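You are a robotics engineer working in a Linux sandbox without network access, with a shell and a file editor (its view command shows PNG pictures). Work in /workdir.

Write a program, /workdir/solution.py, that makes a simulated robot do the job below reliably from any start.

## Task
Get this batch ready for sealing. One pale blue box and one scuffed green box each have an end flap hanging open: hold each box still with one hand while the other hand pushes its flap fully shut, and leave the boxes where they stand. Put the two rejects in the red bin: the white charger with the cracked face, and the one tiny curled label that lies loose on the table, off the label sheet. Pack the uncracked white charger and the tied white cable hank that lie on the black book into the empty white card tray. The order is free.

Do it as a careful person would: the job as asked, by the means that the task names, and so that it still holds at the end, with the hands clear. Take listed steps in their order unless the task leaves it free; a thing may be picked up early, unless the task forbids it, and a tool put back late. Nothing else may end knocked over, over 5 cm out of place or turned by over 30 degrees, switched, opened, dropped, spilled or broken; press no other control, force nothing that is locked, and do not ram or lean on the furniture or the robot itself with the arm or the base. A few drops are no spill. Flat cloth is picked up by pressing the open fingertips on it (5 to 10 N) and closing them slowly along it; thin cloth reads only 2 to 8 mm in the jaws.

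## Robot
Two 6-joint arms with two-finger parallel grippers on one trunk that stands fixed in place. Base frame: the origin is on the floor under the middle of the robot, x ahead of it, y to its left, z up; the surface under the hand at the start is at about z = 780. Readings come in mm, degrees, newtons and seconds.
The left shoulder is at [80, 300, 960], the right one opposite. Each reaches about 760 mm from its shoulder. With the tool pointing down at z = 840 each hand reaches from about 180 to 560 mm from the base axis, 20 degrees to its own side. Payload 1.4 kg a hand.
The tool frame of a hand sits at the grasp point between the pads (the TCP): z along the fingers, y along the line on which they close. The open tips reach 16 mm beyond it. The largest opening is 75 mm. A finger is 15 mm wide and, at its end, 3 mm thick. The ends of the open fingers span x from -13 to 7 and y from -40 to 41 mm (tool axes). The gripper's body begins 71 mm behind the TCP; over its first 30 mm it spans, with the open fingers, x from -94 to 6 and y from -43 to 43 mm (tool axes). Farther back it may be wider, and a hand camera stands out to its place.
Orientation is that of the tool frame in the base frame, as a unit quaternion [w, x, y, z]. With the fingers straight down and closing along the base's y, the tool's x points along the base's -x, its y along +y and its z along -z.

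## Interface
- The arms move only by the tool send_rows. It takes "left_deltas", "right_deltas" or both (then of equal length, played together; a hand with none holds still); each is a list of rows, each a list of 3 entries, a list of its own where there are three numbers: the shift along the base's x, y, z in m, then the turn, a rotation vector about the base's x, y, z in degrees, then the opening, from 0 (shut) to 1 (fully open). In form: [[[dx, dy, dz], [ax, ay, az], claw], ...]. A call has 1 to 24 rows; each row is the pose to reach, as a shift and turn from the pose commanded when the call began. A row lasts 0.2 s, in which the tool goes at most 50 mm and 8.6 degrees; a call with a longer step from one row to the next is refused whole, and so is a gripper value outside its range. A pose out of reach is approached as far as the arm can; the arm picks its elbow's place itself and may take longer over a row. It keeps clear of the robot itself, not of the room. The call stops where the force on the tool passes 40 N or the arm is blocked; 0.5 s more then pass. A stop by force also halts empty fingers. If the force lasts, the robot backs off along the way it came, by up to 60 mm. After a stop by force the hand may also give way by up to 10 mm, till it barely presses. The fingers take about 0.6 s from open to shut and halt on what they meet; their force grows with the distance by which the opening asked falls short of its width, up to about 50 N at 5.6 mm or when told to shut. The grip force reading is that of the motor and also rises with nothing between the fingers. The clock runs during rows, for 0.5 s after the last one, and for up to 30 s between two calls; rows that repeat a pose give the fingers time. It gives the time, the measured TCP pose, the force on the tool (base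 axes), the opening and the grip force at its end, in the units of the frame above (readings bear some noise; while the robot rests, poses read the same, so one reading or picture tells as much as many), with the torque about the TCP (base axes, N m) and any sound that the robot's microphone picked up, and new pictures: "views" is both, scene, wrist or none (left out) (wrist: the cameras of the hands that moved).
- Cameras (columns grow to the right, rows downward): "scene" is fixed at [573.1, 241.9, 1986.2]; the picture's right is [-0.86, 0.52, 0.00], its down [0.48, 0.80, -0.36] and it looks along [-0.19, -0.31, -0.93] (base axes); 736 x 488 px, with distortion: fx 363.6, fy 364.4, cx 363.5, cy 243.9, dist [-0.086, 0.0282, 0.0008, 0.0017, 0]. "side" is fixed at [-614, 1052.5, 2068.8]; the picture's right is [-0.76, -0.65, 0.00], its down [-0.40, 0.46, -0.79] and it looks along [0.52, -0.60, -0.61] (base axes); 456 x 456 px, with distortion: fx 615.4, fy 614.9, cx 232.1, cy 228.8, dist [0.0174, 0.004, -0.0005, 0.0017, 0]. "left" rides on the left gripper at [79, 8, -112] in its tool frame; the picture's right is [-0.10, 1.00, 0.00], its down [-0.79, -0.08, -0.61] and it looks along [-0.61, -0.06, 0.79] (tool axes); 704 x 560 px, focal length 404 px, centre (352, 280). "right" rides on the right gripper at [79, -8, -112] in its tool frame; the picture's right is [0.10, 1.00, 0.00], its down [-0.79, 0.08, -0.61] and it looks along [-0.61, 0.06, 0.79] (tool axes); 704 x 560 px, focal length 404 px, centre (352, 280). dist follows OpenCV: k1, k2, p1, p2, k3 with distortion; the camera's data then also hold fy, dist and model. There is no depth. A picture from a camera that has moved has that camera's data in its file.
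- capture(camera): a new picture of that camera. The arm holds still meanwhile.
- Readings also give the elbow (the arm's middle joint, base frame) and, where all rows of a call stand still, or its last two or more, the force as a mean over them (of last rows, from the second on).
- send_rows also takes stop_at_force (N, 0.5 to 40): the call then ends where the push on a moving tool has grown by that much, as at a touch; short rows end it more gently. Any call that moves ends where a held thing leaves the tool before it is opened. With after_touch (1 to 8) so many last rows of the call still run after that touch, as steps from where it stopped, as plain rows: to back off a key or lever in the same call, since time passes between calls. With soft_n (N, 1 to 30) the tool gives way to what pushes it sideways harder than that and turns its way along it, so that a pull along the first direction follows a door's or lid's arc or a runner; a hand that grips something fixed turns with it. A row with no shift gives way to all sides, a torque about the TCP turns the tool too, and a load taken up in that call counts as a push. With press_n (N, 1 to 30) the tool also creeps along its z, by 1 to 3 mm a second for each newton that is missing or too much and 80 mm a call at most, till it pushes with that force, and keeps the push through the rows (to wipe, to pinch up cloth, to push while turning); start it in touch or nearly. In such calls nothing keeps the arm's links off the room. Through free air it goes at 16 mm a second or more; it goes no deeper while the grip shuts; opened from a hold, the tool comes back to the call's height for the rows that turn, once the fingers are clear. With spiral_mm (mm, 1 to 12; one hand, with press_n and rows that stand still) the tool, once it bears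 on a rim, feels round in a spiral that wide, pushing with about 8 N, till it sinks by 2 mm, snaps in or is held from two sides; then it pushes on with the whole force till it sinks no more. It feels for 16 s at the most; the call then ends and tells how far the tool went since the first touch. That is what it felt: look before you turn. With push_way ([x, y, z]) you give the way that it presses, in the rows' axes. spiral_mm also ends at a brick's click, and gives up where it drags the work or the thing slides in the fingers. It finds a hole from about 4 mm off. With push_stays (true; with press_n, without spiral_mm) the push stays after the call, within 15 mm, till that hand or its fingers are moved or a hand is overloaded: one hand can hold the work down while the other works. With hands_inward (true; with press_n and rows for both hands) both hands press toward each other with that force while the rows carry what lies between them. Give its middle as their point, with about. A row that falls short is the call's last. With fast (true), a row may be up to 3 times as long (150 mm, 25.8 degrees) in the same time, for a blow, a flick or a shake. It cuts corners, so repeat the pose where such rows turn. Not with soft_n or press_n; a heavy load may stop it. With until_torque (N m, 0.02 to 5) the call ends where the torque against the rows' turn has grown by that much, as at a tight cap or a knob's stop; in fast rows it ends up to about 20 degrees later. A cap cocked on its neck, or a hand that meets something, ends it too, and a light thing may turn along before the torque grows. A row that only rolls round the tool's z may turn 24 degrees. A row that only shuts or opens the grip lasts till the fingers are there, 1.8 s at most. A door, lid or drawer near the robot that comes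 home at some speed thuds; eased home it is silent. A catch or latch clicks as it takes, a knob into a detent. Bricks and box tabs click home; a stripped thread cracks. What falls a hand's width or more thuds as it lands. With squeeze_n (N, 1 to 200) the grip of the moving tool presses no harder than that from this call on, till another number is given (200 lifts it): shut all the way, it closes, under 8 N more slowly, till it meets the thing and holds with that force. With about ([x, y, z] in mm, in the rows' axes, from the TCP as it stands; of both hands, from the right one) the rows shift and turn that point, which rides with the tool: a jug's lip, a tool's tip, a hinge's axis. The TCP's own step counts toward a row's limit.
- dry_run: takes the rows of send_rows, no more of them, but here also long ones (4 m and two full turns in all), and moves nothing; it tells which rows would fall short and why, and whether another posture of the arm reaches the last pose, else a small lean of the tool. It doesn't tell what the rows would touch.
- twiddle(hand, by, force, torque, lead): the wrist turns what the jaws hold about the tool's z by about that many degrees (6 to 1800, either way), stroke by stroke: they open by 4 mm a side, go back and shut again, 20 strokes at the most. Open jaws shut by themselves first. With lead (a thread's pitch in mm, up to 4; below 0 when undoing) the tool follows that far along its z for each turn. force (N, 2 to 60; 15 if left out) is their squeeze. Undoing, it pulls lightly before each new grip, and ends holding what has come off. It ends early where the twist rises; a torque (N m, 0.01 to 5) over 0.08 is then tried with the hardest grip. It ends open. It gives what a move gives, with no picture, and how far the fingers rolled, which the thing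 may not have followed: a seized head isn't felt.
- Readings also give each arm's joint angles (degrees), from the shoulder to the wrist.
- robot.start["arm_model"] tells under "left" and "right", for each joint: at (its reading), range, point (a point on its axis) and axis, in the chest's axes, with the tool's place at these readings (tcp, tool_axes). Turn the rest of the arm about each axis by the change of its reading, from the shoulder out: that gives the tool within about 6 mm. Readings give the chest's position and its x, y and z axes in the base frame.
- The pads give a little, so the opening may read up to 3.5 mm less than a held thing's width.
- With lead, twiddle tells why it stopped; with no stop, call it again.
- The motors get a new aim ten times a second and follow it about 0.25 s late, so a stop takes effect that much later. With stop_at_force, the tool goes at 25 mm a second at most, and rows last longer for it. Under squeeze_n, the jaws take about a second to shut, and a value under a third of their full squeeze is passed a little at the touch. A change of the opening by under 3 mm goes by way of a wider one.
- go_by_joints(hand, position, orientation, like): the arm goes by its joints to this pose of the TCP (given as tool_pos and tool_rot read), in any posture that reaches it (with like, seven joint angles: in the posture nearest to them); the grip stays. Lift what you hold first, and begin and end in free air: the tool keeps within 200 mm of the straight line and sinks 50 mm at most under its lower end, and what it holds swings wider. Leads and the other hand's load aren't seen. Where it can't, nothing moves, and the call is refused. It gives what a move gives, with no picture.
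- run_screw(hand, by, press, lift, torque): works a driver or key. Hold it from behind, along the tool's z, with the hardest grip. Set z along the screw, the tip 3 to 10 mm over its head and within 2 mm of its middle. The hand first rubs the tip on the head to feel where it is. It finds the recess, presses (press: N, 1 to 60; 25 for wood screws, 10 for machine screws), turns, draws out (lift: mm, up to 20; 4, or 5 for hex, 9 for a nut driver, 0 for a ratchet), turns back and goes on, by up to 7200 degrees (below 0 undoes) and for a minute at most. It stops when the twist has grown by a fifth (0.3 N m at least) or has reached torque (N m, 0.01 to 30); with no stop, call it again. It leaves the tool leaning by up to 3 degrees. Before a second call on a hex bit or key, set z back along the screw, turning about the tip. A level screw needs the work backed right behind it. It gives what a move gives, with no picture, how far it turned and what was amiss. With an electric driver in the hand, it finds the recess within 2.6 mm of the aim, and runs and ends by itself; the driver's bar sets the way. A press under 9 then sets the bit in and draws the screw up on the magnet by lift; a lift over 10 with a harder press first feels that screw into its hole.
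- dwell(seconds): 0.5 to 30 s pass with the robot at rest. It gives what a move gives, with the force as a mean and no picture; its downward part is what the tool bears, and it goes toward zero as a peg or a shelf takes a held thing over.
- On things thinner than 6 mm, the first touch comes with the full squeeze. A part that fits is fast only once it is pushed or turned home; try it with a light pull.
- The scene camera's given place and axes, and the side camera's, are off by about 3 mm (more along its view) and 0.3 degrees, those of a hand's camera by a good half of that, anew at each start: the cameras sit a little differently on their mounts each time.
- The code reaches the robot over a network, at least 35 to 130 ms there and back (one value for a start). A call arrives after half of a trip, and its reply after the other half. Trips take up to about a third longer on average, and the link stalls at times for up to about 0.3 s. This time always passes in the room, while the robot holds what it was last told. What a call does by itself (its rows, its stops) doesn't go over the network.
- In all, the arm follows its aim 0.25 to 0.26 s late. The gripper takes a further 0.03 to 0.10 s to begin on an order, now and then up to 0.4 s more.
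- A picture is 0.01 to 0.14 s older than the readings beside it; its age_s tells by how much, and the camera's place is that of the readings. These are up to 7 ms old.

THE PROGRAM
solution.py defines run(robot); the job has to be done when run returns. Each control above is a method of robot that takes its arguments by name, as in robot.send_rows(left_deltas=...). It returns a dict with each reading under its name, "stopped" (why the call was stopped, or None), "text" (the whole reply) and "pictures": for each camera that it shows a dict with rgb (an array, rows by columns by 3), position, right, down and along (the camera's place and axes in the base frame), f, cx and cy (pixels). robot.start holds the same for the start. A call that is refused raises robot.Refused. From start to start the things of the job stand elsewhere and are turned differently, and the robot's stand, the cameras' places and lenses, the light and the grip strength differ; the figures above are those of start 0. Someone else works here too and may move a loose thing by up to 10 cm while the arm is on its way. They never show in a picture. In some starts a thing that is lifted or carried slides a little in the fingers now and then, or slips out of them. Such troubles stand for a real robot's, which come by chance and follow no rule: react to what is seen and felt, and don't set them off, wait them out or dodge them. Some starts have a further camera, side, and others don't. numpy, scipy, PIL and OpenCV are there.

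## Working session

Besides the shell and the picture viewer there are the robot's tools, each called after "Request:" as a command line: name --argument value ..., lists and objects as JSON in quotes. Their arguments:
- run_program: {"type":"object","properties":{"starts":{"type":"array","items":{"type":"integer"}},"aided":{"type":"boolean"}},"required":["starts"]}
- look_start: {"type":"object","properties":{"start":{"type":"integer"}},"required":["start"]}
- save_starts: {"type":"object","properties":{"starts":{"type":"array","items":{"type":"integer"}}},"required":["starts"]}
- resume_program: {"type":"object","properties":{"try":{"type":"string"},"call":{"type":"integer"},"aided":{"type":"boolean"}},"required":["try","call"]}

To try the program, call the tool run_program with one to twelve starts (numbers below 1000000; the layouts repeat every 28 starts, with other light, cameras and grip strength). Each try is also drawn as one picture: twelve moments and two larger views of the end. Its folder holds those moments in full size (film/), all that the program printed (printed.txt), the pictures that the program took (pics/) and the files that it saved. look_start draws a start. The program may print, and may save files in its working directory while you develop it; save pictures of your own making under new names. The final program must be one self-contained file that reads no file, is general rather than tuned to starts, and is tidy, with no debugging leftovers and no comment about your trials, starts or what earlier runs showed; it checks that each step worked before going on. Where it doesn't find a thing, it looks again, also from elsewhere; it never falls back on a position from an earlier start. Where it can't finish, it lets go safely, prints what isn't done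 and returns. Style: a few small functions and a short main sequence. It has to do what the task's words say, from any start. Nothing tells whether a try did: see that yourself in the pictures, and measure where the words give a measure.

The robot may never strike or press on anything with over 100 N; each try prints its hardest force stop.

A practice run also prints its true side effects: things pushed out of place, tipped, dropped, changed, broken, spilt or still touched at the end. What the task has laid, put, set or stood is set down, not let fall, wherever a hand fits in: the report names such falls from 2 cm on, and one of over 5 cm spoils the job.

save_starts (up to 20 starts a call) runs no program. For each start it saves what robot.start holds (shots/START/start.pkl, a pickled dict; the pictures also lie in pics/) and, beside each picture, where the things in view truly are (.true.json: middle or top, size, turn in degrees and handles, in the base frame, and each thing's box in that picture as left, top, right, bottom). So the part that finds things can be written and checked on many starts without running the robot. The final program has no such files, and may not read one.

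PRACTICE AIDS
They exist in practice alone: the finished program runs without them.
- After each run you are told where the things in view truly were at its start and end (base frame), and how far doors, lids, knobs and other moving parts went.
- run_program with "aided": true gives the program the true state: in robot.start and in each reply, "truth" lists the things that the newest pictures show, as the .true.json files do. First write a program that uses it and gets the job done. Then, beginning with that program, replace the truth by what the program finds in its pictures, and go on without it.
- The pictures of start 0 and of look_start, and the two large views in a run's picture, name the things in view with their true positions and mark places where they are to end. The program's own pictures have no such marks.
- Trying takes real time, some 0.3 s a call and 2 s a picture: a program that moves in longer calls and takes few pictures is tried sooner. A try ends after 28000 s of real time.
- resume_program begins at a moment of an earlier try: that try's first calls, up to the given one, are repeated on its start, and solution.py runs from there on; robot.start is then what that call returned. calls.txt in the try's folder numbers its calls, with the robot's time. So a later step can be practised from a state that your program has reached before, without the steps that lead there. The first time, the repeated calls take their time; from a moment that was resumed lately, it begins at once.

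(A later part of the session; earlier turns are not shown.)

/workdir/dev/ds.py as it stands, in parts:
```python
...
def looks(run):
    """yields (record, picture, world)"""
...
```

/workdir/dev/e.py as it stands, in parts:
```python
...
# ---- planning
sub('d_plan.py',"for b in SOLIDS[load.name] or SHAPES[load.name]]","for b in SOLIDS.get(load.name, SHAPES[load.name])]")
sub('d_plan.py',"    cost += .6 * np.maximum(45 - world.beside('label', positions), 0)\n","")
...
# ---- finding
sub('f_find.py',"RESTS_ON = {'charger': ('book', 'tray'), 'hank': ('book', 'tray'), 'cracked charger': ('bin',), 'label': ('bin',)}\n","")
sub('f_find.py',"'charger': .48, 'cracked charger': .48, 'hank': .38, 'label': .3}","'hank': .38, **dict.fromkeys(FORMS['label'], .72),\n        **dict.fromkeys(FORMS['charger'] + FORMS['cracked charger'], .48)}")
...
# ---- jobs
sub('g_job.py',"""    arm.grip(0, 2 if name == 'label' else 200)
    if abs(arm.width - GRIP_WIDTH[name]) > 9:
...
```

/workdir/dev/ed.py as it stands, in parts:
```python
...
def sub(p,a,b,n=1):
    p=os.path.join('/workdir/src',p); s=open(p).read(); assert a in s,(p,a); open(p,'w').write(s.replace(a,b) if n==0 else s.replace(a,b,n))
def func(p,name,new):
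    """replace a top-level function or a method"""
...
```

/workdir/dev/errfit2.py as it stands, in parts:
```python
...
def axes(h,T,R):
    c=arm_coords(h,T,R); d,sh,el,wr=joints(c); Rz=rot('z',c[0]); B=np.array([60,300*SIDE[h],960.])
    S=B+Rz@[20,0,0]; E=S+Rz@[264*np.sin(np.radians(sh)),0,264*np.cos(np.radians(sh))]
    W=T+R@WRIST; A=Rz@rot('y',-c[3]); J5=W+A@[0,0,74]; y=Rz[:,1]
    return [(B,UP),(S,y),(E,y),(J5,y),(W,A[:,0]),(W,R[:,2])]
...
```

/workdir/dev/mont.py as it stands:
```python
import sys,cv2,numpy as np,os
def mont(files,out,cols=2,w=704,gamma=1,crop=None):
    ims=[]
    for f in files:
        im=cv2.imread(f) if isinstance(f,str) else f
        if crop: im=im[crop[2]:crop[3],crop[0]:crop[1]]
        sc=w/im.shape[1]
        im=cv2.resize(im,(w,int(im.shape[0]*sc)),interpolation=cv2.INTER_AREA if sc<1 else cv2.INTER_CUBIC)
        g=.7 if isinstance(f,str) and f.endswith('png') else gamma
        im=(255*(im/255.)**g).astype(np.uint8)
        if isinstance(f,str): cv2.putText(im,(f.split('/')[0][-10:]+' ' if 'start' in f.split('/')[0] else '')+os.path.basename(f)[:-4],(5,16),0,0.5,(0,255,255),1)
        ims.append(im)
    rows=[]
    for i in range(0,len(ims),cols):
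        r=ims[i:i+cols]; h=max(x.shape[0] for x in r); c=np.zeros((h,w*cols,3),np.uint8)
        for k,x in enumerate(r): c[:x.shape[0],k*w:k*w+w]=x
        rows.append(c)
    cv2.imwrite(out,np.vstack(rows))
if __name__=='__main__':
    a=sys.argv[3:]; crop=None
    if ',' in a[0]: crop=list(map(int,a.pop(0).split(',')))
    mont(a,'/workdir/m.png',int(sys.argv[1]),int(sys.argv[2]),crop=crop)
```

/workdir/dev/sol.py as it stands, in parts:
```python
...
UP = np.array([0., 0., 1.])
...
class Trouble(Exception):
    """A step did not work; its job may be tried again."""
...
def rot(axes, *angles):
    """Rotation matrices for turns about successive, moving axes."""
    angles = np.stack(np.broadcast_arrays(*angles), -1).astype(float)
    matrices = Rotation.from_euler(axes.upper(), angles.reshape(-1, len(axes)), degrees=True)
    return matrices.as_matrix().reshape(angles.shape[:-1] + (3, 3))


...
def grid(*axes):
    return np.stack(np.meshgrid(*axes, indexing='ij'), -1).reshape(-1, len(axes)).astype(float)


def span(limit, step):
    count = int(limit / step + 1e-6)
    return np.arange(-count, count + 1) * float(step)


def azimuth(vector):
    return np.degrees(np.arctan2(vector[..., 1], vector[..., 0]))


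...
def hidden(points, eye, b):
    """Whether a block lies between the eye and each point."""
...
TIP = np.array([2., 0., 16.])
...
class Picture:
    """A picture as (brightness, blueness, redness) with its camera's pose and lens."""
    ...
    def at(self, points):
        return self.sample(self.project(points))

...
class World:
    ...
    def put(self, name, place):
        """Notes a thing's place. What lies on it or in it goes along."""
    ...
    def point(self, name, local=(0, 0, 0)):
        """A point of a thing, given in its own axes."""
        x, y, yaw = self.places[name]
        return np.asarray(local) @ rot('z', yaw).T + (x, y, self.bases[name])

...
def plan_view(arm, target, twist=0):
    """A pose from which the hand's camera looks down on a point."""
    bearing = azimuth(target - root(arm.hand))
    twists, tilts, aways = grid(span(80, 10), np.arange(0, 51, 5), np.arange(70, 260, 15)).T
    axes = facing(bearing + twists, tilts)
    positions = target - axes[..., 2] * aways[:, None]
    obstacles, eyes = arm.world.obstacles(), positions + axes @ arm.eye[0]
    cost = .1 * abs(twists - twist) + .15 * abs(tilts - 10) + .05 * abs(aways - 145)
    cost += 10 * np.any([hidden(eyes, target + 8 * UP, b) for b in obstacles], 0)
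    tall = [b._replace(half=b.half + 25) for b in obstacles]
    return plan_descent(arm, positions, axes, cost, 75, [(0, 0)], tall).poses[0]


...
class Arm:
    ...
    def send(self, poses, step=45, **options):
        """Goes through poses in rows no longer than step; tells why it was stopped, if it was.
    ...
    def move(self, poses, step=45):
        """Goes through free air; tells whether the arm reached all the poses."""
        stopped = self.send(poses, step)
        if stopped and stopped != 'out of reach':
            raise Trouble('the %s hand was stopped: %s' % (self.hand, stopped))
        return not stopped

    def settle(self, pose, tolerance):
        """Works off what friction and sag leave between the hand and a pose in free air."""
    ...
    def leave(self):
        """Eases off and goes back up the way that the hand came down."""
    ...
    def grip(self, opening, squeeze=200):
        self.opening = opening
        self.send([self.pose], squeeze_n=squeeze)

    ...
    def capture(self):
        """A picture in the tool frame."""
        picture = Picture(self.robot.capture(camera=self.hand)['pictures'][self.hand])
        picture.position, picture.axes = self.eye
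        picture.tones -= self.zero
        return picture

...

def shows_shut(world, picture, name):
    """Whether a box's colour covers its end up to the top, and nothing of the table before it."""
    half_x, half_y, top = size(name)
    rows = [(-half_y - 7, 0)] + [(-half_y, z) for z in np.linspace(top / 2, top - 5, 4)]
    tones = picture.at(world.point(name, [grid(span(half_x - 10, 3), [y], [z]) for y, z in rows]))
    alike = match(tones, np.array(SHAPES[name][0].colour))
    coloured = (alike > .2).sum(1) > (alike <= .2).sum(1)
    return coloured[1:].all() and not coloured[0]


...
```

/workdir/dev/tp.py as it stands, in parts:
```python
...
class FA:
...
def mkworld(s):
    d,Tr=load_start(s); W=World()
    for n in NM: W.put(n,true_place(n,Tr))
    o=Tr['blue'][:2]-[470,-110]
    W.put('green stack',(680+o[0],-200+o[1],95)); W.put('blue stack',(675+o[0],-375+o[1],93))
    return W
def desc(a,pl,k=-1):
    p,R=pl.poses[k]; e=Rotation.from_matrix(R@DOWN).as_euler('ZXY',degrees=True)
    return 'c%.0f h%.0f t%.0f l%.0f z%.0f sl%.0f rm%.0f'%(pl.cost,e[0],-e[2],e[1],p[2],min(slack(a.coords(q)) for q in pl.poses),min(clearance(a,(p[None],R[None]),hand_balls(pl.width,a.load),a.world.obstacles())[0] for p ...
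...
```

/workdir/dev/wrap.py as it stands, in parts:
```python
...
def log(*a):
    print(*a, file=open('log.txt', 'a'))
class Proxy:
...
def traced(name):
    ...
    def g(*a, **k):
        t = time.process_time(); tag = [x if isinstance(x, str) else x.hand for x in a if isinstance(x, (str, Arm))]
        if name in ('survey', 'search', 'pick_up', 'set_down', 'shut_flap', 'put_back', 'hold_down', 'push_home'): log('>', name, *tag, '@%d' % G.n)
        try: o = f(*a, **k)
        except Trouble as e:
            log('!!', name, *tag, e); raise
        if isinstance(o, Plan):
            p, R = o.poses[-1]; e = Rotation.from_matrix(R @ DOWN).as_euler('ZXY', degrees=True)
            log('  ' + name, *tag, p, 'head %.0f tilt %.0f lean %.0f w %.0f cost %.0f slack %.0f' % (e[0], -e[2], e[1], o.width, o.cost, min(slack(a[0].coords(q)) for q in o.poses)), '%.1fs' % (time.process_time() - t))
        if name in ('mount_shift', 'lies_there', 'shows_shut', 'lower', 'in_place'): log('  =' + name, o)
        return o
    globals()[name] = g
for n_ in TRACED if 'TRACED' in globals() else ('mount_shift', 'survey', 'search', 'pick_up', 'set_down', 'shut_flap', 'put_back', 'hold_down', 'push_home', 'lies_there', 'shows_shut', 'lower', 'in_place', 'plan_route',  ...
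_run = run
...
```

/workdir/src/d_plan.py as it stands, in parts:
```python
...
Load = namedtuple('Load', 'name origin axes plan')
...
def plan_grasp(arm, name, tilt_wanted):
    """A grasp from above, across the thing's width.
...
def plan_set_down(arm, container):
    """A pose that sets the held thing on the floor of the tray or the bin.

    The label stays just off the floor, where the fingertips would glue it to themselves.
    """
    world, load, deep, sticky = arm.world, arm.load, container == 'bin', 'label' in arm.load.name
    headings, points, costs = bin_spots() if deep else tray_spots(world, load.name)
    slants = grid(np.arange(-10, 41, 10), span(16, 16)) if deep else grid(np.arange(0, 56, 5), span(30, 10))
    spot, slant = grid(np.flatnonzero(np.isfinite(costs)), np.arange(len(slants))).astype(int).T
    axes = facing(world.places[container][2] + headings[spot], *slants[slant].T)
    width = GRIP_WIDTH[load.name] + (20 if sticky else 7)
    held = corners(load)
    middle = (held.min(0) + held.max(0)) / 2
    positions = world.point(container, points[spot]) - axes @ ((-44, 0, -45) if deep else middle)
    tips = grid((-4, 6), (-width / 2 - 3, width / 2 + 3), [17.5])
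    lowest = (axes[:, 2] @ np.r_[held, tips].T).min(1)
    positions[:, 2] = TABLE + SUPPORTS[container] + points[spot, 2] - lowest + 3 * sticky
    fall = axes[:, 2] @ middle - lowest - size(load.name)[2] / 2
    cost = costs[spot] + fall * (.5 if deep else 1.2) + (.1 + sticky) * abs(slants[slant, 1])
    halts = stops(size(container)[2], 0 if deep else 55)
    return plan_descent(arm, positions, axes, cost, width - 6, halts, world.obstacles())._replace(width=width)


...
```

View /workdir/m.png

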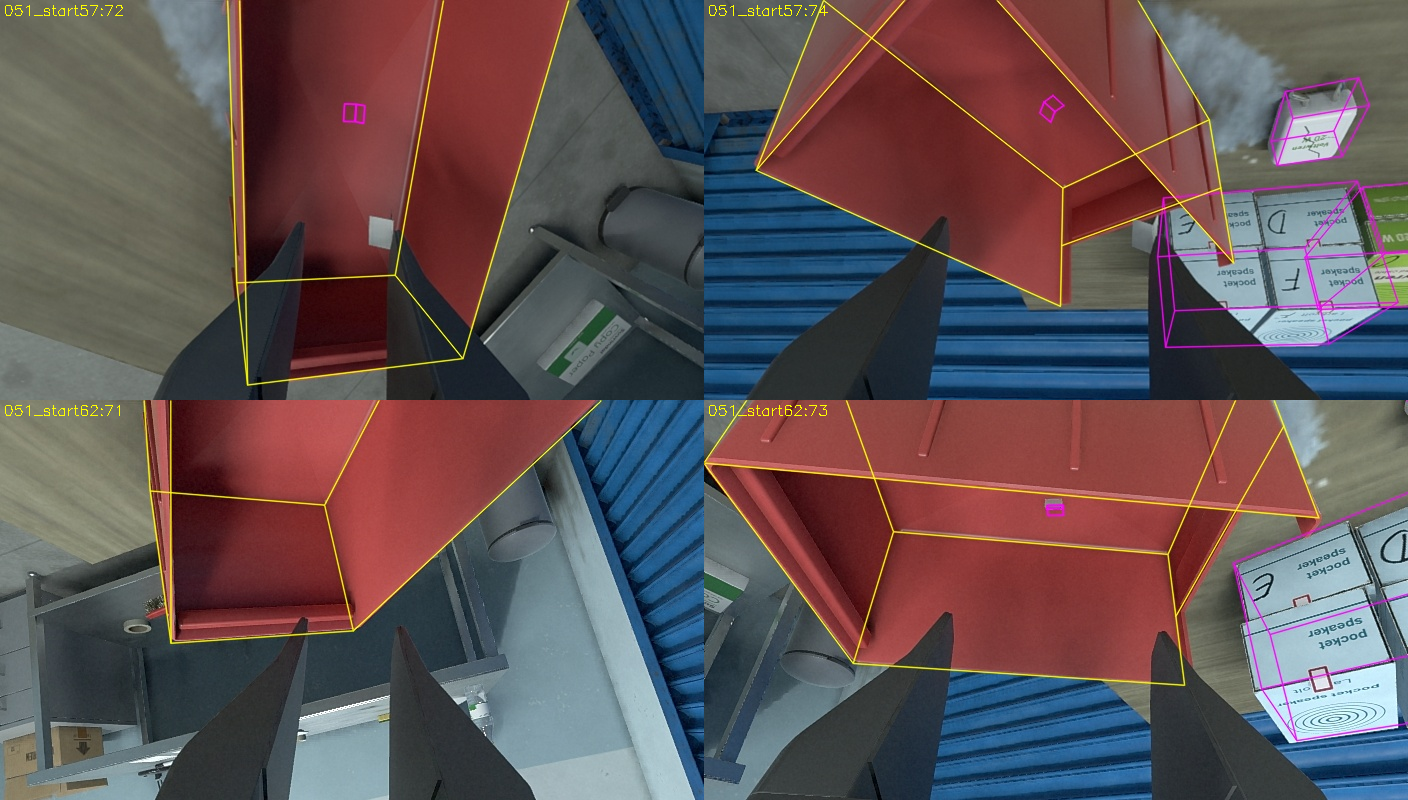

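```bash
cd /workdir/dev; grep -n "plan_grasp\|plan_set_down\|=lower\|^> \|=lies" ../runs/051_start57/log.txt | cut -c1-150; grep "best .* label" ../runs/051_start57/log.txt | head -8; cat hand.py; python3 - <<'E'
import pickle,glob,numpy as np,sys
sys.path.insert(0,'.')
np.set_printoptions(precision=2,suppress=True)
import sol
for d in sorted(glob.glob('/workdir/runs/051*')):
    L=pickle.load(open(d+'/looks.pkl','rb'))
    ls=[l for l in L if l['arm'] and l['arm']['load']]
    if ls: print(d[-7:],[l['n'] for l in ls],ls[0]['arm']['load'][2][:,1],'tool y z-comp at bin',ls[min(2,len(ls)-1)]['arm']['reading'][1][2,1])
E
```

```text
15:> survey left @6
45:> survey right @20
67:> search right label label face down @32
75:> pick_up right label bin @38
76:  plan_grasp right label [ 483.6 -297.6  801. ] head 89 tilt -0 lean 0 w 32 cost 5 slack 19 0.5s
87:  =lower -2.0798156929129163
93:> set_down right bin @50
94:  plan_set_down right bin [ 574.6 -613.9  809.5] head -147 tilt -10 lean 16 w 32 cost 48 slack 1 4.4s
116:  =lower 0.5587197783736428
122:  =lies_there False
125:  =lies_there False
126:> search right label label face down @74
191:> pick_up right label bin @112
192:  plan_grasp right label [ 646.6 -440.3  800.6] head -19 tilt 45 lean 0 w 32 cost 64 slack 60 0.7s
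202:  =lower -1.5522269308637533
208:> set_down right bin @125
209:  plan_set_down right bin [ 575.  -613.5  814.9] head -147 tilt -10 lean 16 w 32 cost 51 slack 0 4.4s
231:  =lower 0.0616912201633113
237:  =lies_there True
  best 38 label [ 480.1 -299.5  -91.2] 0.90 d  4.7s
  best 38 label face down [ 484.  -299.3    5. ] 0.62 d  4.5s
  best 41 label [ 480.8 -299.5  -89.6] 0.79 d [0.7 0.  1.6] 4.6s
  best 43 label [ 481.2 -299.4  -90. ] 0.51 d [ 0.4  0.1 -0.4] 6.5s
  best 50 label [ 508.1 -326.3 -100.9] 0.40 d  4.9s
  best 76 label [ 540.8 -519.9   80.7] 0.43 d  4.6s
  best 76 label face down [ 540.2 -520.1  -88. ] 0.59 d  3.9s
  best 79 label [ 646.1 -500.6  -33. ] 0.46 d  5.5s
"""python3 hand.py run:n,n : crops around the fingertips"""
import sys
from ds import *
ims=[]; R=int(os.environ.get('R',70))
for a in sys.argv[1:]:
    run,ns=a.split(':'); ns=list(map(int,ns.split(',')))
    for l,get in looks(run):
        if l['n'] in ns:
            p,W=get(); p.position,p.axes=l['arm']['eye']; u=p.project(np.array([0,0,14.])); r=R if l['arm']['width']<40 else 2*R
            im=cv2.getRectSubPix(p.rgb[...,::-1].copy(),(2*r,2*r),tuple(map(float,u))); im=(255*(cv2.resize(im,(230,230),interpolation=cv2.INTER_CUBIC)/255)**.6).astype(np.uint8)
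            cv2.putText(im,run[2:3]+run[9:]+':%d'%l['n'],(3,15),0,.5,(0,255,255),1); ims.append(im)
ims+=[0*ims[0]]*(-len(ims)%6); cv2.imwrite('/workdir/m.png',np.vstack([np.hstack(ims[i:i+6]) for i in range(0,len(ims),6)]))
start37 [46, 48, 51] [-0. -1.  0.] tool y z-comp at bin 0.01726754288126489
start53 [46, 48, 51] [ 0. -1. -0.] tool y z-comp at bin -0.02581868572678872
start57 [50, 55, 58, 125, 130, 133] [-0. -1. -0.] tool y z-comp at bin 0.2659939665036929
start60 [47, 52, 55] [-0. -1. -0.] tool y z-comp at bin 0.12652402301091065
start61 [68, 70, 75] [-0. -1. -0.] tool y z-comp at bin 0.02459783155697891
start62 [50, 53, 55] [ 0.  1. -0.] tool y z-comp at bin 0.22503504642526453
```

```bash
cd /workdir/dev; sed -n 191,240p ../runs/051_start57/log.txt | cut -c1-140 | grep -v best; python3 hand.py 051_start57:43,50,55,58,72,74,111,115,118,125,130,133,147,146,145,148
```

```text
> pick_up right label bin @112
  plan_grasp right label [ 646.6 -440.3  800.6] head -19 tilt 45 lean 0 w 32 cost 64 slack 60 0.7s
   113 379.4 r 14 [ 611.1 -428.3  895.6] err [3.8 0.5 4.4] 1.3 F [-0.3 -0.8  1.8] w 31.7  
  look 114 right True 0.80/10 jump [-0.4 -0.5  0.3] 0.1
   115 382.2 r 2 [ 646.6 -440.3  823.7] err [-3.4  3.1 -5.9] 1.0 F [-5.8  0.7  1.4] w 31.7  
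   116 382.9 r 1 [ 646.6 -440.3  823.7] err [1.5 1.4 0. ] 0.1 F [ 1.5 -0.5  0. ] w 31.7  
  look 117 right False 0.00/0 jump [-0. -0.  0.] 0.0
   118 384.2 r 1 [ 646.6 -440.3  811.7] err [ 4.1 -2.6  6.8] 1.0 F [ 2.9 -0.2  2.5] w 31.7 G 
   119 385.2 r 1 [ 646.6 -440.3  811.7] err [-0.2 -1.1 -1.6] 0.4 F [ 0.4 -0.2  0.7] w 31.7 G 
   120 385.9 r 1 [ 646.6 -440.3  806.1] err [-1.4 -0.7  0.5] 0.2 F [-0.3  0.2  2.6] w 31.7 G 
   121 386.9 r 1 [ 646.6 -440.3  800.6] err [-1.5  0.7 -1.6] 0.6 F [-0.2  0.6  0.7] w 31.7 G 
  =lower -1.5522269308637533
   122 389.5 r 1 [ 645.1 -439.6  799. ] err [2.7 0.1 1. ] 0.6 F [-1.1 -0.4  2.4] w 0.0 G 
   123 393.2 r 5 [ 611.1 -428.3  895.6] err [ -0.7  -1.8 -13.9] 0.7 F [ 6.7 -1.6 -0.9] w 0.0  
   124 394.0 r 1 [ 611.1 -428.3  895.6] err [-5.2  1.8 -7.9] 1.9 F [-0.7 -0.4 -3.8] w 0.0  
  look 125 right True 0.73/11 jump [-0.4 -0.5 -0.5] 0.2
> set_down right bin @125
  plan_set_down right bin [ 575.  -613.5  814.9] head -147 tilt -10 lean 16 w 32 cost 51 slack 0 4.4s
   127 409.9 r 25 [ 526.  -583.7  980.2] err [ 4.2  1.5 16.6] 1.5 F [-5.   4.1 -3.4] w 0.0  
   128 410.7 r 1 [ 526.  -583.7  980.2] err [ -0.7  -1.  -13.9] 1.6 F [10.9 -6.4  2.4] w 0.0  
   129 411.4 r 1 [ 526.  -583.7  980.2] err [ 0.7 -1.   0.2] 0.2 F [ 0.1 -0.9 -2.3] w 0.0  
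  =in_place True
  look 130 right True 0.76/33 jump [ 0.  -0.2  0.3] 0.3
   131 413.4 r 2 [ 536.8 -589.5  955.2] err [-1.9  0.6 17.5] 1.7 F [-0.3 -0.1  1.1] w 0.0  
   132 414.2 r 1 [ 536.8 -589.5  955.2] err [ 0.7  0.  -3.8] 0.1 F [ 4.  -2.7  1.3] w 0.0  
  =in_place True
  look 133 right True 0.88/33 jump [-0.  -0.  -0.7] 0.4
   134 415.7 r 1 [ 541.7 -591.3  943.1] err [-1.7 -0.   0.6] 0.2 F [ 0.3 -1.   1.1] w 0.0 G 
   135 417.9 r 1 [ 553.  -597.2  911.1] err [-0.8 -0.3  0.7] 0.2 F [-11.7   7.9  -3.1] w 0.0 G 
   136 420.4 r 1 [ 574.7 -612.5  878.9] err [ 1.8 -0.7 -3.8] 0.2 F [ 0.4 -0.5  0.4] w 0.0 G 
   137 421.5 r 1 [ 574.7 -612.5  875.2] err [ 0.5  0.4 -4.9] 0.4 F [-8.4  5.4 -2.7] w 0.0 G 
   138 423.3 r 1 [ 574.7 -612.5  846.9] err [-1.2  1.2 -1.7] 0.5 F [ 1.9 -2.2 -0.2] w 0.0 G 
   139 425.2 r 1 [ 574.7 -612.5  814.9] err [ 3.3 -2.  15. ] 1.1 F [-4.1  3.1  1.1] w 0.0 G 
   140 426.2 r 1 [ 578.  -614.6  821.9] err [ 0.2 -0.3 -0.1] 0.0 F [-1.7  1.5  1.2] w 0.0 G 
   141 427.2 r 1 [ 578.3 -614.8  814.9] err [0.2 0.1 0.1] 0.0 F [0.  0.3 2. ] w 0.0 G 
  =lower 0.0616912201633113
   142 428.1 r 1 [ 578.5 -614.7  815. ] err [-0.5 -0.5 -2.1] 0.0 F [0.9 0.7 0.4] w 32.0 G 
   143 429.1 r 1 [ 578.5 -614.7  804. ] err [-0.2  0.1  0.7] 0.3 F [-1.7  1.2  1.5] w 32.0  
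   145 435.9 r 7 [ 525.9 -582.4  980.2] err [  0.2   2.5 -17.4] 1.5 F [-5.8  5.  -3.7] w 32.0  
   146 436.7 r 1 [ 525.9 -582.4  980.2] err [-0.3 -1.2 -0.4] 0.2 F [-3.4  2.8 -3.9] w 32.0  
  look 147 right True 0.92/25 jump [-0.1  0.6 -0.2] 0.1
  =lies_there True
   148 441.0 r 17 [ 103.  -554.1  978.3] err [ 1.6 -0.9  9.9] 1.3 F [ 1.1 -2.1  0.6] w 32.0  
   149 441.7 r 1 [ 103.  -554.1  978.3] err [-2.   2.5 -0.3] 0.8 F [ 0.2 -2.7  2.2] w 32.0  
END calls 149 clock 441.7 cpu 217
```

View /workdir/m.png

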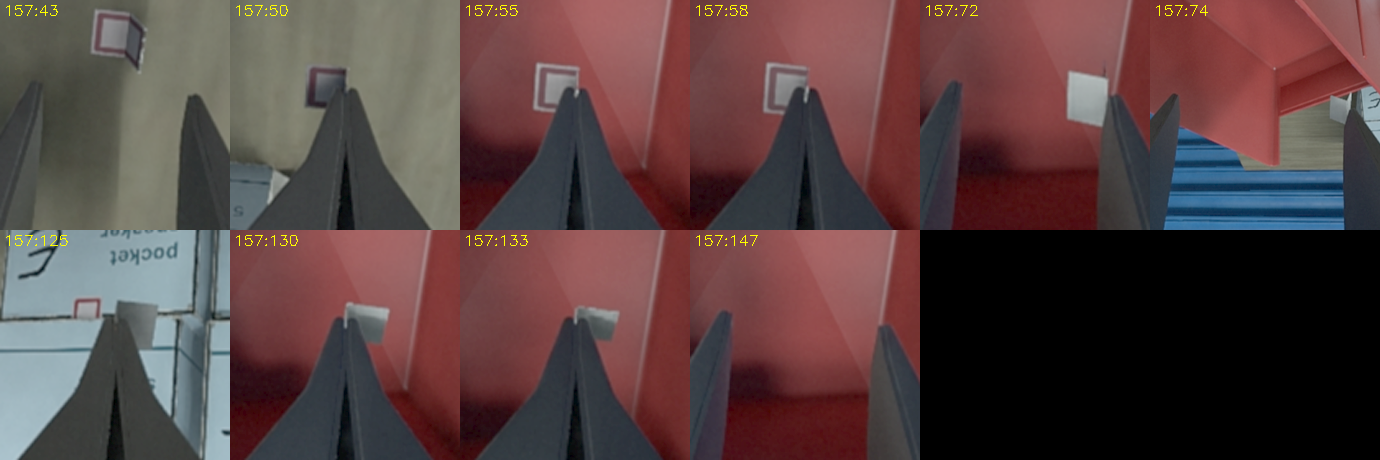

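```bash
cd /workdir/dev; cat tp.py; cat tv.py | head -40; cat b0.py; cat ex.py
```

```text
from tv import *
import sys
class FA:
    coords=Arm.coords; posed=Arm.posed
    def __init__(s,w,h): s.world=w; s.hand=h; s.load=None; s.pose=arm_pose(h,np.array([0,300,150,10,0,0.]))
def mkworld(s):
    d,Tr=load_start(s); W=World()
    for n in NM: W.put(n,true_place(n,Tr))
    o=Tr['blue'][:2]-[470,-110]
    W.put('green stack',(680+o[0],-200+o[1],95)); W.put('blue stack',(675+o[0],-375+o[1],93))
    return W
def desc(a,pl,k=-1):
    p,R=pl.poses[k]; e=Rotation.from_matrix(R@DOWN).as_euler('ZXY',degrees=True)
    return 'c%.0f h%.0f t%.0f l%.0f z%.0f sl%.0f rm%.0f'%(pl.cost,e[0],-e[2],e[1],p[2],min(slack(a.coords(q)) for q in pl.poses),min(clearance(a,(p[None],R[None]),hand_balls(pl.width,a.load),a.world.obstacles())[0] for p,R in pl.poses))
def carry(W,h,n,c):
    a=FA(W,h); out=n[:5]+': '
    try:
        g=plan_grasp(a,n,tilt_for(W,h,c)); out+=desc(a,g)
        p,R=g.poses[-1]; a.load=Load(n,(W.point(n)-p)@R,R.T@rot('z',W.places[n][2]),None); del W.places[n]; a.pose=g.poses[0]
        q=plan_set_down(a,c); out+=' > '+desc(a,q)
        p,R=q.poses[-1]; A=R@a.load.axes; out+=' d%.0f'%np.degrees(np.arccos(min(A[2,2],1)))
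        W.put(n,np.r_[(p+R@a.load.origin)[:2],azimuth(A[:,0])])
    except Trouble as t: out+=' !!! '+str(t)
    return out
def flap(W,n):
    a,b=FA(W,'left'),FA(W,'right'); a.other=b; b.other=a; a.berth=b.berth=int(os.environ.get('B',2))
    try:
        p,sp=roles((a,b),n); x=plan_push(p,n,sp); y=plan_hold(p.other,n,room_for(p,x)); r=n[:5]+' '+p.hand[0]+' '+desc(p,x,-1)+' hold '+desc(p.other,y)
    except Trouble: r=n+' !!!'
    W.flaps[n]=0
    return r
import os
if __name__=='__main__':
  for s in (map(int,sys.argv[2:]) if sys.argv[2:] else [s for s in range(28) if s!=17]):
    W=mkworld(s); t0=time.time(); m=sys.argv[1]; o=[]
    if 'b' in m: o+=[carry(W,'right',n,'bin') for n in('cracked charger','label')]
    if 'l' in m: o+=[carry(W,'right',n,'bin') for n in('label','cracked charger')]
    if 't' in m: o+=[carry(W,'left',n,'tray') for n in('charger','hank')]
    if 'f' in m: o+=[flap(W,n) for n in FLAPS]
    print(s,' | '.join(o),'%.0fs'%(time.time()-t0),flush=True)
from util import load_start, load_run, STARTS
from sol import *
import time,sys
np.set_printoptions(precision=1,suppress=True,linewidth=200)
NM={'blue box':'blue','green box':'green','book':'book','tray':'tray','bin':'bin','charger':'charger','cracked charger':'reject','hank':'hank','label':'label'}
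def true_place(name,Tr):
    t=Tr[NM[name]].copy()
    off={'charger':9,'cracked charger':9,'label':-4.5}.get(name,0)
    t[:2]+=(rot('z',t[2])@[0,off,0])[:2]; return t
def draw(im,pic,blocks,col,k=1):
    for b in blocks:
        m,p,o,t=edges(b,1000)
        for a,c in zip(m-p,m+p):
            u=pic.project(np.array([a,c])@b.axes.T+b.centre)*k
            cv2.line(im,tuple((u[0]*8).astype(int)),tuple((u[1]*8).astype(int)),col,1,cv2.LINE_AA,3)
def reach(p): return np.maximum(norm(p-(60,300)),norm(p-(60,-300)))<735
def scene_test(d,Tr,tag):
    pic=Picture(d).balance(); im=cv2.resize(d['rgb'][...,::-1],None,fx=3,fy=3,interpolation=cv2.INTER_CUBIC); out=[]; known=[]
    for name in ('blue box','green box','book','tray','bin','cracked charger'):
        area=(220,760,-720,620); z=TABLE
        al=reach if name in FLAPS else (lambda p:np.min([distance(np.c_[p,p[:,0]*0+785],b) for b in known],0)>10)
        pl,sc=locate(pic,name,area,lambda p:z,allowed=al); known+=placed(shape(name),pl,z)
        if name=='green box': known+=stacks(pic,known)
        e=pl-true_place(name,Tr) if NM[name] in Tr else pl*np.nan; e[2]=wrap(e[2],180 if name in('book','tray','bin') else 360)
        out.append('%s %s%.0f/%.0f %.2f'%(name[:3],'!' if norm(e[:2])>20 or abs(e[2])>8 else '',norm(e[:2]),e[2],sc))
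    draw(im,pic,known,(0,255,255),3)
    sp=specks(pic,area); print(tag,' | '.join(out),'specks',[int(norm(p-Tr['label'][:2])) for p in sp])
    c=pic.project(np.array([500,-100,800.]))*3
    return cv2.getRectSubPix(im,(660,1000),tuple(map(float,c)))
if __name__=='__main__':
  ims=[]
  for s in (0,21,25):
    L=load_run(f'004_start{s}'); _,Tr=load_start(s)
    ims.append(scene_test([r['pictures']['scene'] for t,r in L if 'scene' in r.get('pictures',{})][1],Tr,s))
  cv2.imwrite('/workdir/m.png',np.hstack(ims))
  for s in STARTS[:27]:
    d,Tr=load_start(s); scene_test(d['pictures']['scene'],Tr,s)
def lab(arm,tag):
    o=arm.robot.r.send_rows(**{arm.hand+'_deltas':[[[0,0,0],[0,0,0],arm.opening/75]]},views='wrist'); G.n+=1; arm.note(o)
    t={x['name'][-3:]:x for x in o.get('truth',[]) if 'stray' in x['name']}
    a,b=t.get('bel',{}),t.get('end',{})
    im=(255*(o['pictures'][arm.hand]['rgb'][...,::-1]/255)**.65).astype(np.uint8)
    im=cv2.resize(im[232-ZOOM-10:232+ZOOM-10,352-ZOOM:352+ZOOM],(200,200),interpolation=cv2.INTER_CUBIC); cv2.putText(im,tag,(5,20),0,.6,(0,255,255),2); IMS.append(im)
    print(tag,arm.pose[0],'Fz',o['right_ft_force'][2],'w',arm.width,a.get('centre'),a.get('tilt'),b.get('centre'),b.get('now'),flush=True)
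"""python3 ex.py RUN LOOKN body.py : solution.py = sol + wrap + restored state + body(robot, left, right, world)"""
import sys,pickle,base64
from sol import *
run,n,body=sys.argv[1],int(sys.argv[2]),sys.argv[3]
L=pickle.load(open('/workdir/runs/%s/looks.pkl'%run,'rb'))
l=[x for x in L if x['n']<=n][-1]
arms={x['cam']:{k:x['arm'][k] for k in('zero','eye')} for x in L if x['arm']}
w={k:v for k,v in l['world'].items() if k in('state','cov','places','bases','flaps')}
blob=base64.b64encode(pickle.dumps((w,arms))).decode()
src=open('sol.py').read()+open('wrap.py').read()+'''
import base64
def T(arm,tag='',pic=True):
    r=arm.reply; t=[(x['name'][-5:],x['centre'],x.get('yaw',x.get('turn')),x.get('tilt'),x.get('now')) for x in r.get('truth',[]) if WATCH in x['name']]
    if pic:
        o=arm.robot.r.send_rows(**{arm.hand+'_deltas':[[[0,0,0],[0,0,0],arm.opening/75]]},views='wrist'); G.n+=1
        t=[(x['name'][-5:],x['centre'],x.get('tilt'),x.get('now')) for x in o.get('truth',[]) if WATCH in x['name']]
        im=(255*(o['pictures'][arm.hand]['rgb'][...,::-1]/255)**.65).astype(np.uint8)
        im=cv2.resize(im[232-ZOOM-10:232+ZOOM-10,352-ZOOM:352+ZOOM],(200,200),interpolation=cv2.INTER_CUBIC); cv2.putText(im,tag,(5,20),0,.6,(0,255,255),2); IMS.append(im)
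    print(tag,arm.pose[0],'w',arm.width,'g',r[arm.hand+'_grasp_force'],r['stopped'] or '',t)
IMS=[]; WATCH='stray'; ZOOM=60
def run(robot):
    robot=Proxy(robot); w,eyes=pickle.loads(base64.b64decode(%r)); world=World(); world.__dict__.update(w); arms=[]
    start=robot.start if 'left_tool_pos' in robot.start else robot.r.dwell(seconds=.5)
    for h in('left','right'):
        a=Arm.__new__(Arm); a.robot,a.world,a.hand=robot,world,h; a.load=None; a.way_down,a.preload,a.berth=[],None,2; a.note(start); a.opening=a.width
        a.eye,a.zero=eyes[h]['eye'],eyes[h]['zero']; a.seen_from=a.reading; arms.append(a)
    arms[0].other,arms[1].other=arms[::-1]
    try: body(robot,*arms,world)
    except Exception: print(traceback.format_exc()[-900:])
    if IMS:
        ims=IMS+[0*IMS[0]]*(-len(IMS)%%8); cv2.imwrite('x.png',np.vstack([np.hstack(ims[i:i+8]) for i in range(0,len(ims),8)]))
    for l in G.looks:
        if l['arm'] and l['arm']['load']: l['arm']['load'] = tuple(l['arm']['load'])[:3] + (None,)
    pickle.dump(G.looks, open('looks.pkl', 'wb'))
'''%blob+open(body).read()
open('/workdir/solution.py','w').write(src)
```

```bash
cd /workdir/dev; python3 - <<'E'
from ed import *
sub('d_plan.py',"""    The label stays just off the floor, where the fingertips would glue it to themselves.
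""","""    The label stays just off the floor, where the fingertips would glue it to themselves, and the finger
    on its sticky side should not be the higher one.
""")
sub('d_plan.py',"""    cost = costs[spot] + fall * (.5 if deep else 1.2) + (.1 + sticky) * abs(slants[slant, 1])
""","""    cost = costs[spot] + fall * (.5 if deep else 1.2) + (.1 + .4 * sticky) * abs(slants[slant, 1])
    cost += sticky * 200 * np.maximum(-axes[:, 2, 1] * load.axes[1, 1], 0)
""")
E
sh mk.sh; cat > tg.py <<'E'
from tp import *
from multiprocessing import Pool
def one(s):
    W=mkworld(s); a=FA(W,'right'); n='label'; g=plan_grasp(a,n,0); p,R=g.poses[-1]; o=[]
    org=(W.point(n)-p)@R*(1,0,1); A=R.T@rot('z',W.places[n][2]); del W.places[n]; a.pose=g.poses[0]
    for f in (0,180):
        a.load=Load(n,org,rot('z',f)@A,None)
        try:
            q=plan_set_down(a,'bin'); o.append(desc(a,q)+' glue%+.0f'%(-32*q.poses[-1][1][2,1]*a.load.axes[1,1]))
        except Trouble: o.append('!!!')
    return '%d %s %s'%(s,W.places['bin'],' | '.join(o))
if __name__=='__main__':
    for r in Pool(2).imap(one,[s for s in range(28) if s!=17]): print(r,flush=True)
E
time python3 tg.py
```

```text
0 [ 381. -509.   39.] c9 h-51 t-10 l0 z808 sl8 rm12 glue+0 | c9 h-51 t-10 l0 z808 sl8 rm12 glue-0
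1 [ 548. -615.  123.] c63 h33 t20 l-16 z824 sl7 rm2 glue-9 | c32 h-147 t-10 l16 z809 sl6 rm3 glue-9
2 [ 451. -412.  -94.] c4 h-4 t20 l0 z809 sl31 rm12 glue+0 | c4 h-4 t20 l0 z809 sl31 rm12 glue-0
3 [ 447. -506. -114.] c5 h-24 t20 l0 z812 sl30 rm12 glue-0 | c4 h-24 t20 l0 z809 sl30 rm12 glue+0
4 [ 502. -577.  144.] c15 h54 t-10 l-16 z809 sl14 rm10 glue-9 | c16 h-126 t-0 l16 z809 sl14 rm13 glue-9
5 [ 397. -531.  -96.] c4 h-6 t20 l0 z809 sl28 rm12 glue+0 | c4 h-6 t20 l0 z809 sl28 rm12 glue-0
6 [ 493. -651.  144.] c21 h64 t-10 l-16 z809 sl6 rm8 glue-9 | c21 h-116 t30 l16 z810 sl8 rm12 glue-9
7 [ 452. -576.  146.] c6 h56 t-10 l0 z808 sl8 rm12 glue+0 | c6 h56 t-10 l0 z808 sl8 rm12 glue-0
8 [ 506. -499.  -38.] c6 h-128 t-10 l-0 z808 sl9 rm12 glue-0 | c6 h-128 t-10 l-0 z808 sl9 rm12 glue+0
9 [ 419. -446. -177.] c6 h83 t-10 l0 z810 sl12 rm8 glue+0 | c6 h83 t-10 l0 z811 sl12 rm8 glue-0
10 [ 528. -414. -127.] c7 h-37 t20 l0 z812 sl23 rm12 glue-0 | c6 h-37 t20 l0 z809 sl23 rm12 glue+0
11 [ 450. -608.   -4.] c10 h-104 t-10 l0 z808 sl7 rm8 glue-0 | c10 h-104 t-10 l0 z809 sl7 rm8 glue+0
12 [ 476. -466.   -1.] c5 h89 t-0 l0 z808 sl8 rm12 glue+0 | c5 h89 t-0 l0 z808 sl8 rm12 glue-0
13 [ 585. -484.    5.] c17 h85 t-10 l-16 z809 sl13 rm6 glue-9 | c32 h-95 t-10 l16 z809 sl4 rm4 glue-9
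14 [ 483. -430.  161.] c6 h71 t-10 l0 z808 sl8 rm12 glue+0 | c6 h71 t-10 l0 z809 sl8 rm12 glue-0
15 [ 404. -513.   37.] c9 h-53 t-10 l0 z808 sl8 rm12 glue+0 | c9 h-53 t-10 l0 z808 sl8 rm12 glue-0
16 [ 429. -464.  -66.] c5 h24 t20 l0 z809 sl21 rm12 glue-0 | c5 h24 t20 l0 z809 sl21 rm12 glue+0
18 [ 449. -515.   91.] c8 h1 t-10 l-0 z808 sl8 rm12 glue-0 | c8 h1 t-10 l-0 z809 sl9 rm12 glue+0
19 [ 395. -534.  175.] c7 h75 t-10 l0 z808 sl12 rm8 glue+0 | c7 h75 t-10 l0 z808 sl12 rm8 glue-0
20 [ 374. -507.  -21.] c4 h69 t-10 l0 z808 sl13 rm12 glue+0 | c4 h69 t-10 l0 z808 sl13 rm12 glue-0
21 [ 493. -507.  -99.] c5 h-9 t20 l0 z809 sl25 rm12 glue+0 | c5 h-9 t20 l0 z809 sl25 rm12 glue-0
22 [ 438. -564.  112.] c7 h22 t-10 l0 z808 sl9 rm10 glue+0 | c7 h22 t-10 l0 z808 sl9 rm10 glue-0
23 [ 297. -525.    0.] c10 h-0 t-0 l0 z808 sl12 rm5 glue+0 | c10 h-0 t-0 l0 z808 sl12 rm5 glue-0
24 [ 521. -456. -166.] c4 h-76 t40 l0 z808 sl20 rm12 glue-0 | c4 h-76 t40 l0 z809 sl20 rm12 glue+0
25 [ 389. -479.  -92.] c4 h-2 t20 l0 z809 sl29 rm12 glue+0 | c4 h-2 t20 l0 z809 sl29 rm12 glue-0
26 [ 534. -473.  -15.] c6 h75 t-10 l0 z809 sl8 rm12 glue+0 | c6 h75 t-10 l0 z808 sl8 rm12 glue-0
27 [ 489. -418.   88.] c8 h-2 t-10 l0 z808 sl9 rm12 glue-0 | c8 h-2 t-10 l0 z809 sl9 rm12 glue+0
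real	1m12.352s
user	2m17.318s
sys	0m0.837s
```

```bash
cd /workdir/dev; cat > tc.py <<'E'
from ds import *
np.set_printoptions(precision=2,suppress=True)
import sol
ims=[]
for d in sorted(glob.glob('/workdir/runs/0[345]*_start*')):
    r=d.split('/')[-1]
    if r[:3] not in('038','047','051'): continue
    L=open(d+'/log.txt').read().split('\n'); i=next((k for k,l in enumerate(L) if l.startswith('> pick_up right label')),None)
    if i is None: continue
    j=next((k for k,l in enumerate(L) if k>i and l.startswith('  =lies_there')),None)
    if j is None: continue
    ns=[int(l.split()[1]) for l in L[i:j] if l.startswith('  look')][-2:]
    for l,get in looks(r):
        if l['n'] in ns:
            p,W=get(); q=Picture(dict(position=p.position,right=p.axes[:,0],down=p.axes[:,1],along=p.axes[:,2],f=p.focal[0],cx=p.centre[0],cy=p.centre[1],rgb=p.rgb)); q.dist=p.dist; q.focal=p.focal
            q.position,q.axes=l['arm']['eye']; q.tones-=l['arm']['zero']; w=l['arm']['width']
            t=q.at(grid(span(8,1)-1,span(w/2+12,1),[16])); nr=t[:,2]<.3
            print(r,l['n'],'w%.0f'%w,'nonred',nr.sum(),'of',len(t),'bright pct',np.percentile(t[nr,0],[10,50,90,98]),[int((nr&(t[:,0]>x)).sum()) for x in(-.2,0,.2)])
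E
python3 tc.py
```

```text
038_start37 52 w0 nonred 186 of 425 bright pct [-0.91 -0.81 -0.55 -0.21] [3, 0, 0]
038_start37 64 w19 nonred 135 of 731 bright pct [-0.89 -0.81 -0.71 -0.67] [0, 0, 0]
038_start42 53 w0 nonred 180 of 425 bright pct [-0.79 -0.71  0.77  0.8 ] [35, 32, 31]
038_start42 65 w19 nonred 207 of 731 bright pct [-0.79 -0.7   0.59  0.62] [54, 48, 44]
038_start44 56 w0 nonred 191 of 425 bright pct [-1.06 -1.02 -0.49 -0.12] [7, 3, 0]
038_start44 69 w19 nonred 137 of 731 bright pct [-1.05 -1.01 -0.97 -0.93] [0, 0, 0]
038_start46 52 w0 nonred 165 of 425 bright pct [-0.94 -0.87  0.17  0.3 ] [30, 28, 12]
038_start46 68 w19 nonred 180 of 731 bright pct [-1.01 -0.87  0.22  0.38] [25, 24, 20]
038_start47 54 w0 nonred 170 of 425 bright pct [-0.77 -0.68 -0.41  0.12] [10, 6, 2]
038_start47 66 w19 nonred 137 of 731 bright pct [-0.85 -0.76 -0.65 -0.58] [0, 0, 0]
038_start48 51 w0 nonred 191 of 425 bright pct [-0.74 -0.63 -0.47 -0.03] [7, 4, 2]
038_start48 61 w19 nonred 217 of 731 bright pct [-0.72 -0.62 -0.36  0.03] [13, 5, 0]
038_start49 51 w0 nonred 163 of 425 bright pct [-0.87 -0.81 -0.25 -0.09] [15, 0, 0]
038_start49 62 w19 nonred 134 of 731 bright pct [-0.91 -0.83 -0.77 -0.72] [0, 0, 0]
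038_start59 54 w0 nonred 180 of 425 bright pct [-0.92 -0.86 -0.03  0.08] [29, 12, 0]
038_start59 67 w19 nonred 145 of 731 bright pct [-0.88 -0.81 -0.73 -0.68] [0, 0, 0]
047_start42 54 w0 nonred 185 of 425 bright pct [-0.68 -0.62  0.06  0.27] [31, 20, 9]
047_start42 68 w36 nonred 179 of 1003 bright pct [-0.74 -0.65 -0.62 -0.6 ] [0, 0, 0]
047_start48 49 w0 nonred 183 of 425 bright pct [-0.81 -0.73 -0.41 -0.05] [8, 3, 0]
047_start48 63 w36 nonred 167 of 1037 bright pct [-0.79 -0.72 -0.67 -0.64] [0, 0, 0]
047_start50 50 w0 nonred 192 of 425 bright pct [-1.01 -0.93 -0.71 -0.54] [0, 0, 0]
047_start50 63 w36 nonred 185 of 1037 bright pct [-0.88 -0.82 -0.72 -0.69] [0, 0, 0]
047_start51 48 w0 nonred 181 of 425 bright pct [-0.78 -0.72  0.2   0.27] [44, 31, 18]
047_start51 61 w36 nonred 171 of 1037 bright pct [-0.73 -0.65 -0.43 -0.41] [0, 0, 0]
047_start52 56 w0 nonred 172 of 425 bright pct [-0.95 -0.9  -0.51 -0.19] [4, 0, 0]
047_start52 68 w36 nonred 167 of 1037 bright pct [-0.88 -0.82 -0.73 -0.6 ] [0, 0, 0]
047_start53 51 w0 nonred 108 of 425 bright pct [-0.76 -0.72 -0.69 -0.67] [0, 0, 0]
047_start53 65 w36 nonred 183 of 1037 bright pct [-0.73 -0.69 -0.65 -0.63] [0, 0, 0]
047_start54 52 w0 nonred 163 of 425 bright pct [-1.02 -0.95 -0.68 -0.33] [2, 0, 0]
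047_start54 66 w36 nonred 173 of 1037 bright pct [-0.91 -0.83 -0.74 -0.7 ] [0, 0, 0]
047_start55 52 w0 nonred 187 of 425 bright pct [-0.88 -0.76 -0.58 -0.41] [1, 0, 0]
047_start55 68 w36 nonred 195 of 1037 bright pct [-1.   -0.9  -0.73 -0.57] [0, 0, 0]
051_start37 51 w0 nonred 179 of 425 bright pct [-0.95 -0.86  0.5   0.54] [44, 43, 40]
051_start37 62 w32 nonred 159 of 969 bright pct [-0.9  -0.81 -0.7  -0.59] [0, 0, 0]
051_start53 51 w0 nonred 187 of 425 bright pct [-1.07 -1.02 -0.25 -0.07] [14, 1, 0]
051_start53 62 w32 nonred 150 of 969 bright pct [-1.02 -0.95 -0.89 -0.85] [0, 0, 0]
051_start57 58 w0 nonred 195 of 425 bright pct [-1.11 -1.03  0.1   0.22] [47, 36, 9]
051_start57 72 w32 nonred 283 of 969 bright pct [-1.01 -0.83  0.49  0.56] [90, 82, 79]
051_start60 55 w0 nonred 193 of 425 bright pct [-0.73 -0.64  0.03  0.14] [40, 24, 1]
051_start60 65 w32 nonred 195 of 935 bright pct [-0.73 -0.61 -0.46 -0.43] [0, 0, 0]
051_start61 75 w0 nonred 171 of 425 bright pct [-0.97 -0.91 -0.07  0.09] [26, 10, 1]
051_start61 90 w32 nonred 154 of 935 bright pct [-0.98 -0.88 -0.75 -0.54] [0, 0, 0]
051_start62 55 w0 nonred 193 of 425 bright pct [-1.39 -1.19 -0.96 -0.91] [0, 0, 0]
051_start62 71 w32 nonred 725 of 969 bright pct [-1.09 -0.95 -0.89 -0.75] [0, 0, 0]
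```

```bash
cd /workdir/dev; python3 - <<'E'
from ed import *
func('g_job.py','let_go','''def wipe_off(arm, load):
    """A label may cling to a pad: the open fingers touch the ground, and take it again if it still does."""
    position, axes = arm.pose
    arm.send([(position - 11 * UP, axes)], 4.5)
    arm.settle((position + 42 * UP, axes), 8, step=8)
    if clings(arm.capture(), arm.width):
        arm.grip(0, 2)
        arm.load = load
        raise Trouble('the label clings to a finger')


def let_go(arm, width):
    (position, axes), load = arm.pose, arm.load
    arm.load = None
    arm.grip(width)
    if 'label' in load.name:
        wipe_off(arm, load)
    arm.world.put(load.name, (*(position + axes @ load.origin)[:2], azimuth(axes @ load.axes[:, 0])))
    arm.leave()
''')
sub('g_job.py',"arm.settle((position + 42 * UP, axes), 8, step=8)","arm.move([(position + 45 * UP, axes)], 8)\n    arm.settle((position + 45 * UP, axes), 6)")
sub('f_find.py','''def shows_shut(''','''def clings(picture, width):
    """Whether a picture in the tool frame shows something pale at the fingertips, the red bin aside."""
    tones = picture.at(grid(span(8, 1) - 1, span(width / 2 + 12, 1), [TIP[2]]))
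    brightness = tones[tones[:, 2] < .3, 0]
    return (brightness > np.median(brightness) + .35).sum() > 10


def shows_shut(''')
sub('d_plan.py',"""    cost += 10 * np.any([hidden(eyes, target + 8 * UP, b) for b in obstacles], 0)
""","""    for margin, price in ((0, 10), (12, 5)):
        cost += price * np.any([hidden(eyes, target + 8 * UP, b._replace(half=b.half + margin)) for b in obstacles], 0)
""")
E
sed -i "s/'mount_shift', 'lies_there', 'shows_shut', 'lower', 'in_place')/'mount_shift', 'lies_there', 'shows_shut', 'lower', 'in_place', 'clings')/; s/'put_back', 'hold_down', 'push_home', 'lies_there', 'shows_shut'/'put_back', 'hold_down', 'push_home', 'clings', 'lies_there', 'shows_shut'/" wrap.py; grep -c clings wrap.py; sh mk.sh; echo "ONLY=['label']" >> ../solution.py; grep -n "def wipe_off" -A24 sol.py
```

```text
2
1514:def wipe_off(arm, load):
1515-    """A label may cling to a pad: the open fingers touch the ground, and take it again if it still does."""
1516-    position, axes = arm.pose
1517-    arm.send([(position - 11 * UP, axes)], 4.5)
1518-    arm.move([(position + 45 * UP, axes)], 8)
1519-    arm.settle((position + 45 * UP, axes), 6)
1520-    if clings(arm.capture(), arm.width):
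1521-        arm.grip(0, 2)
1522-        arm.load = load
1523-        raise Trouble('the label clings to a finger')
1524-
1525-
1526-def let_go(arm, width):
1527-    (position, axes), load = arm.pose, arm.load
1528-    arm.load = None
1529-    arm.grip(width)
1530-    if 'label' in load.name:
1531-        wipe_off(arm, load)
1532-    arm.world.put(load.name, (*(position + axes @ load.origin)[:2], azimuth(axes @ load.axes[:, 0])))
1533-    arm.leave()
1534-
1535-
1536-def set_down(arm, container):
1537-    plan = approach(arm, container, lambda: plan_set_down(arm, container))
1538-    plan = close_in(arm, container, plan)
```

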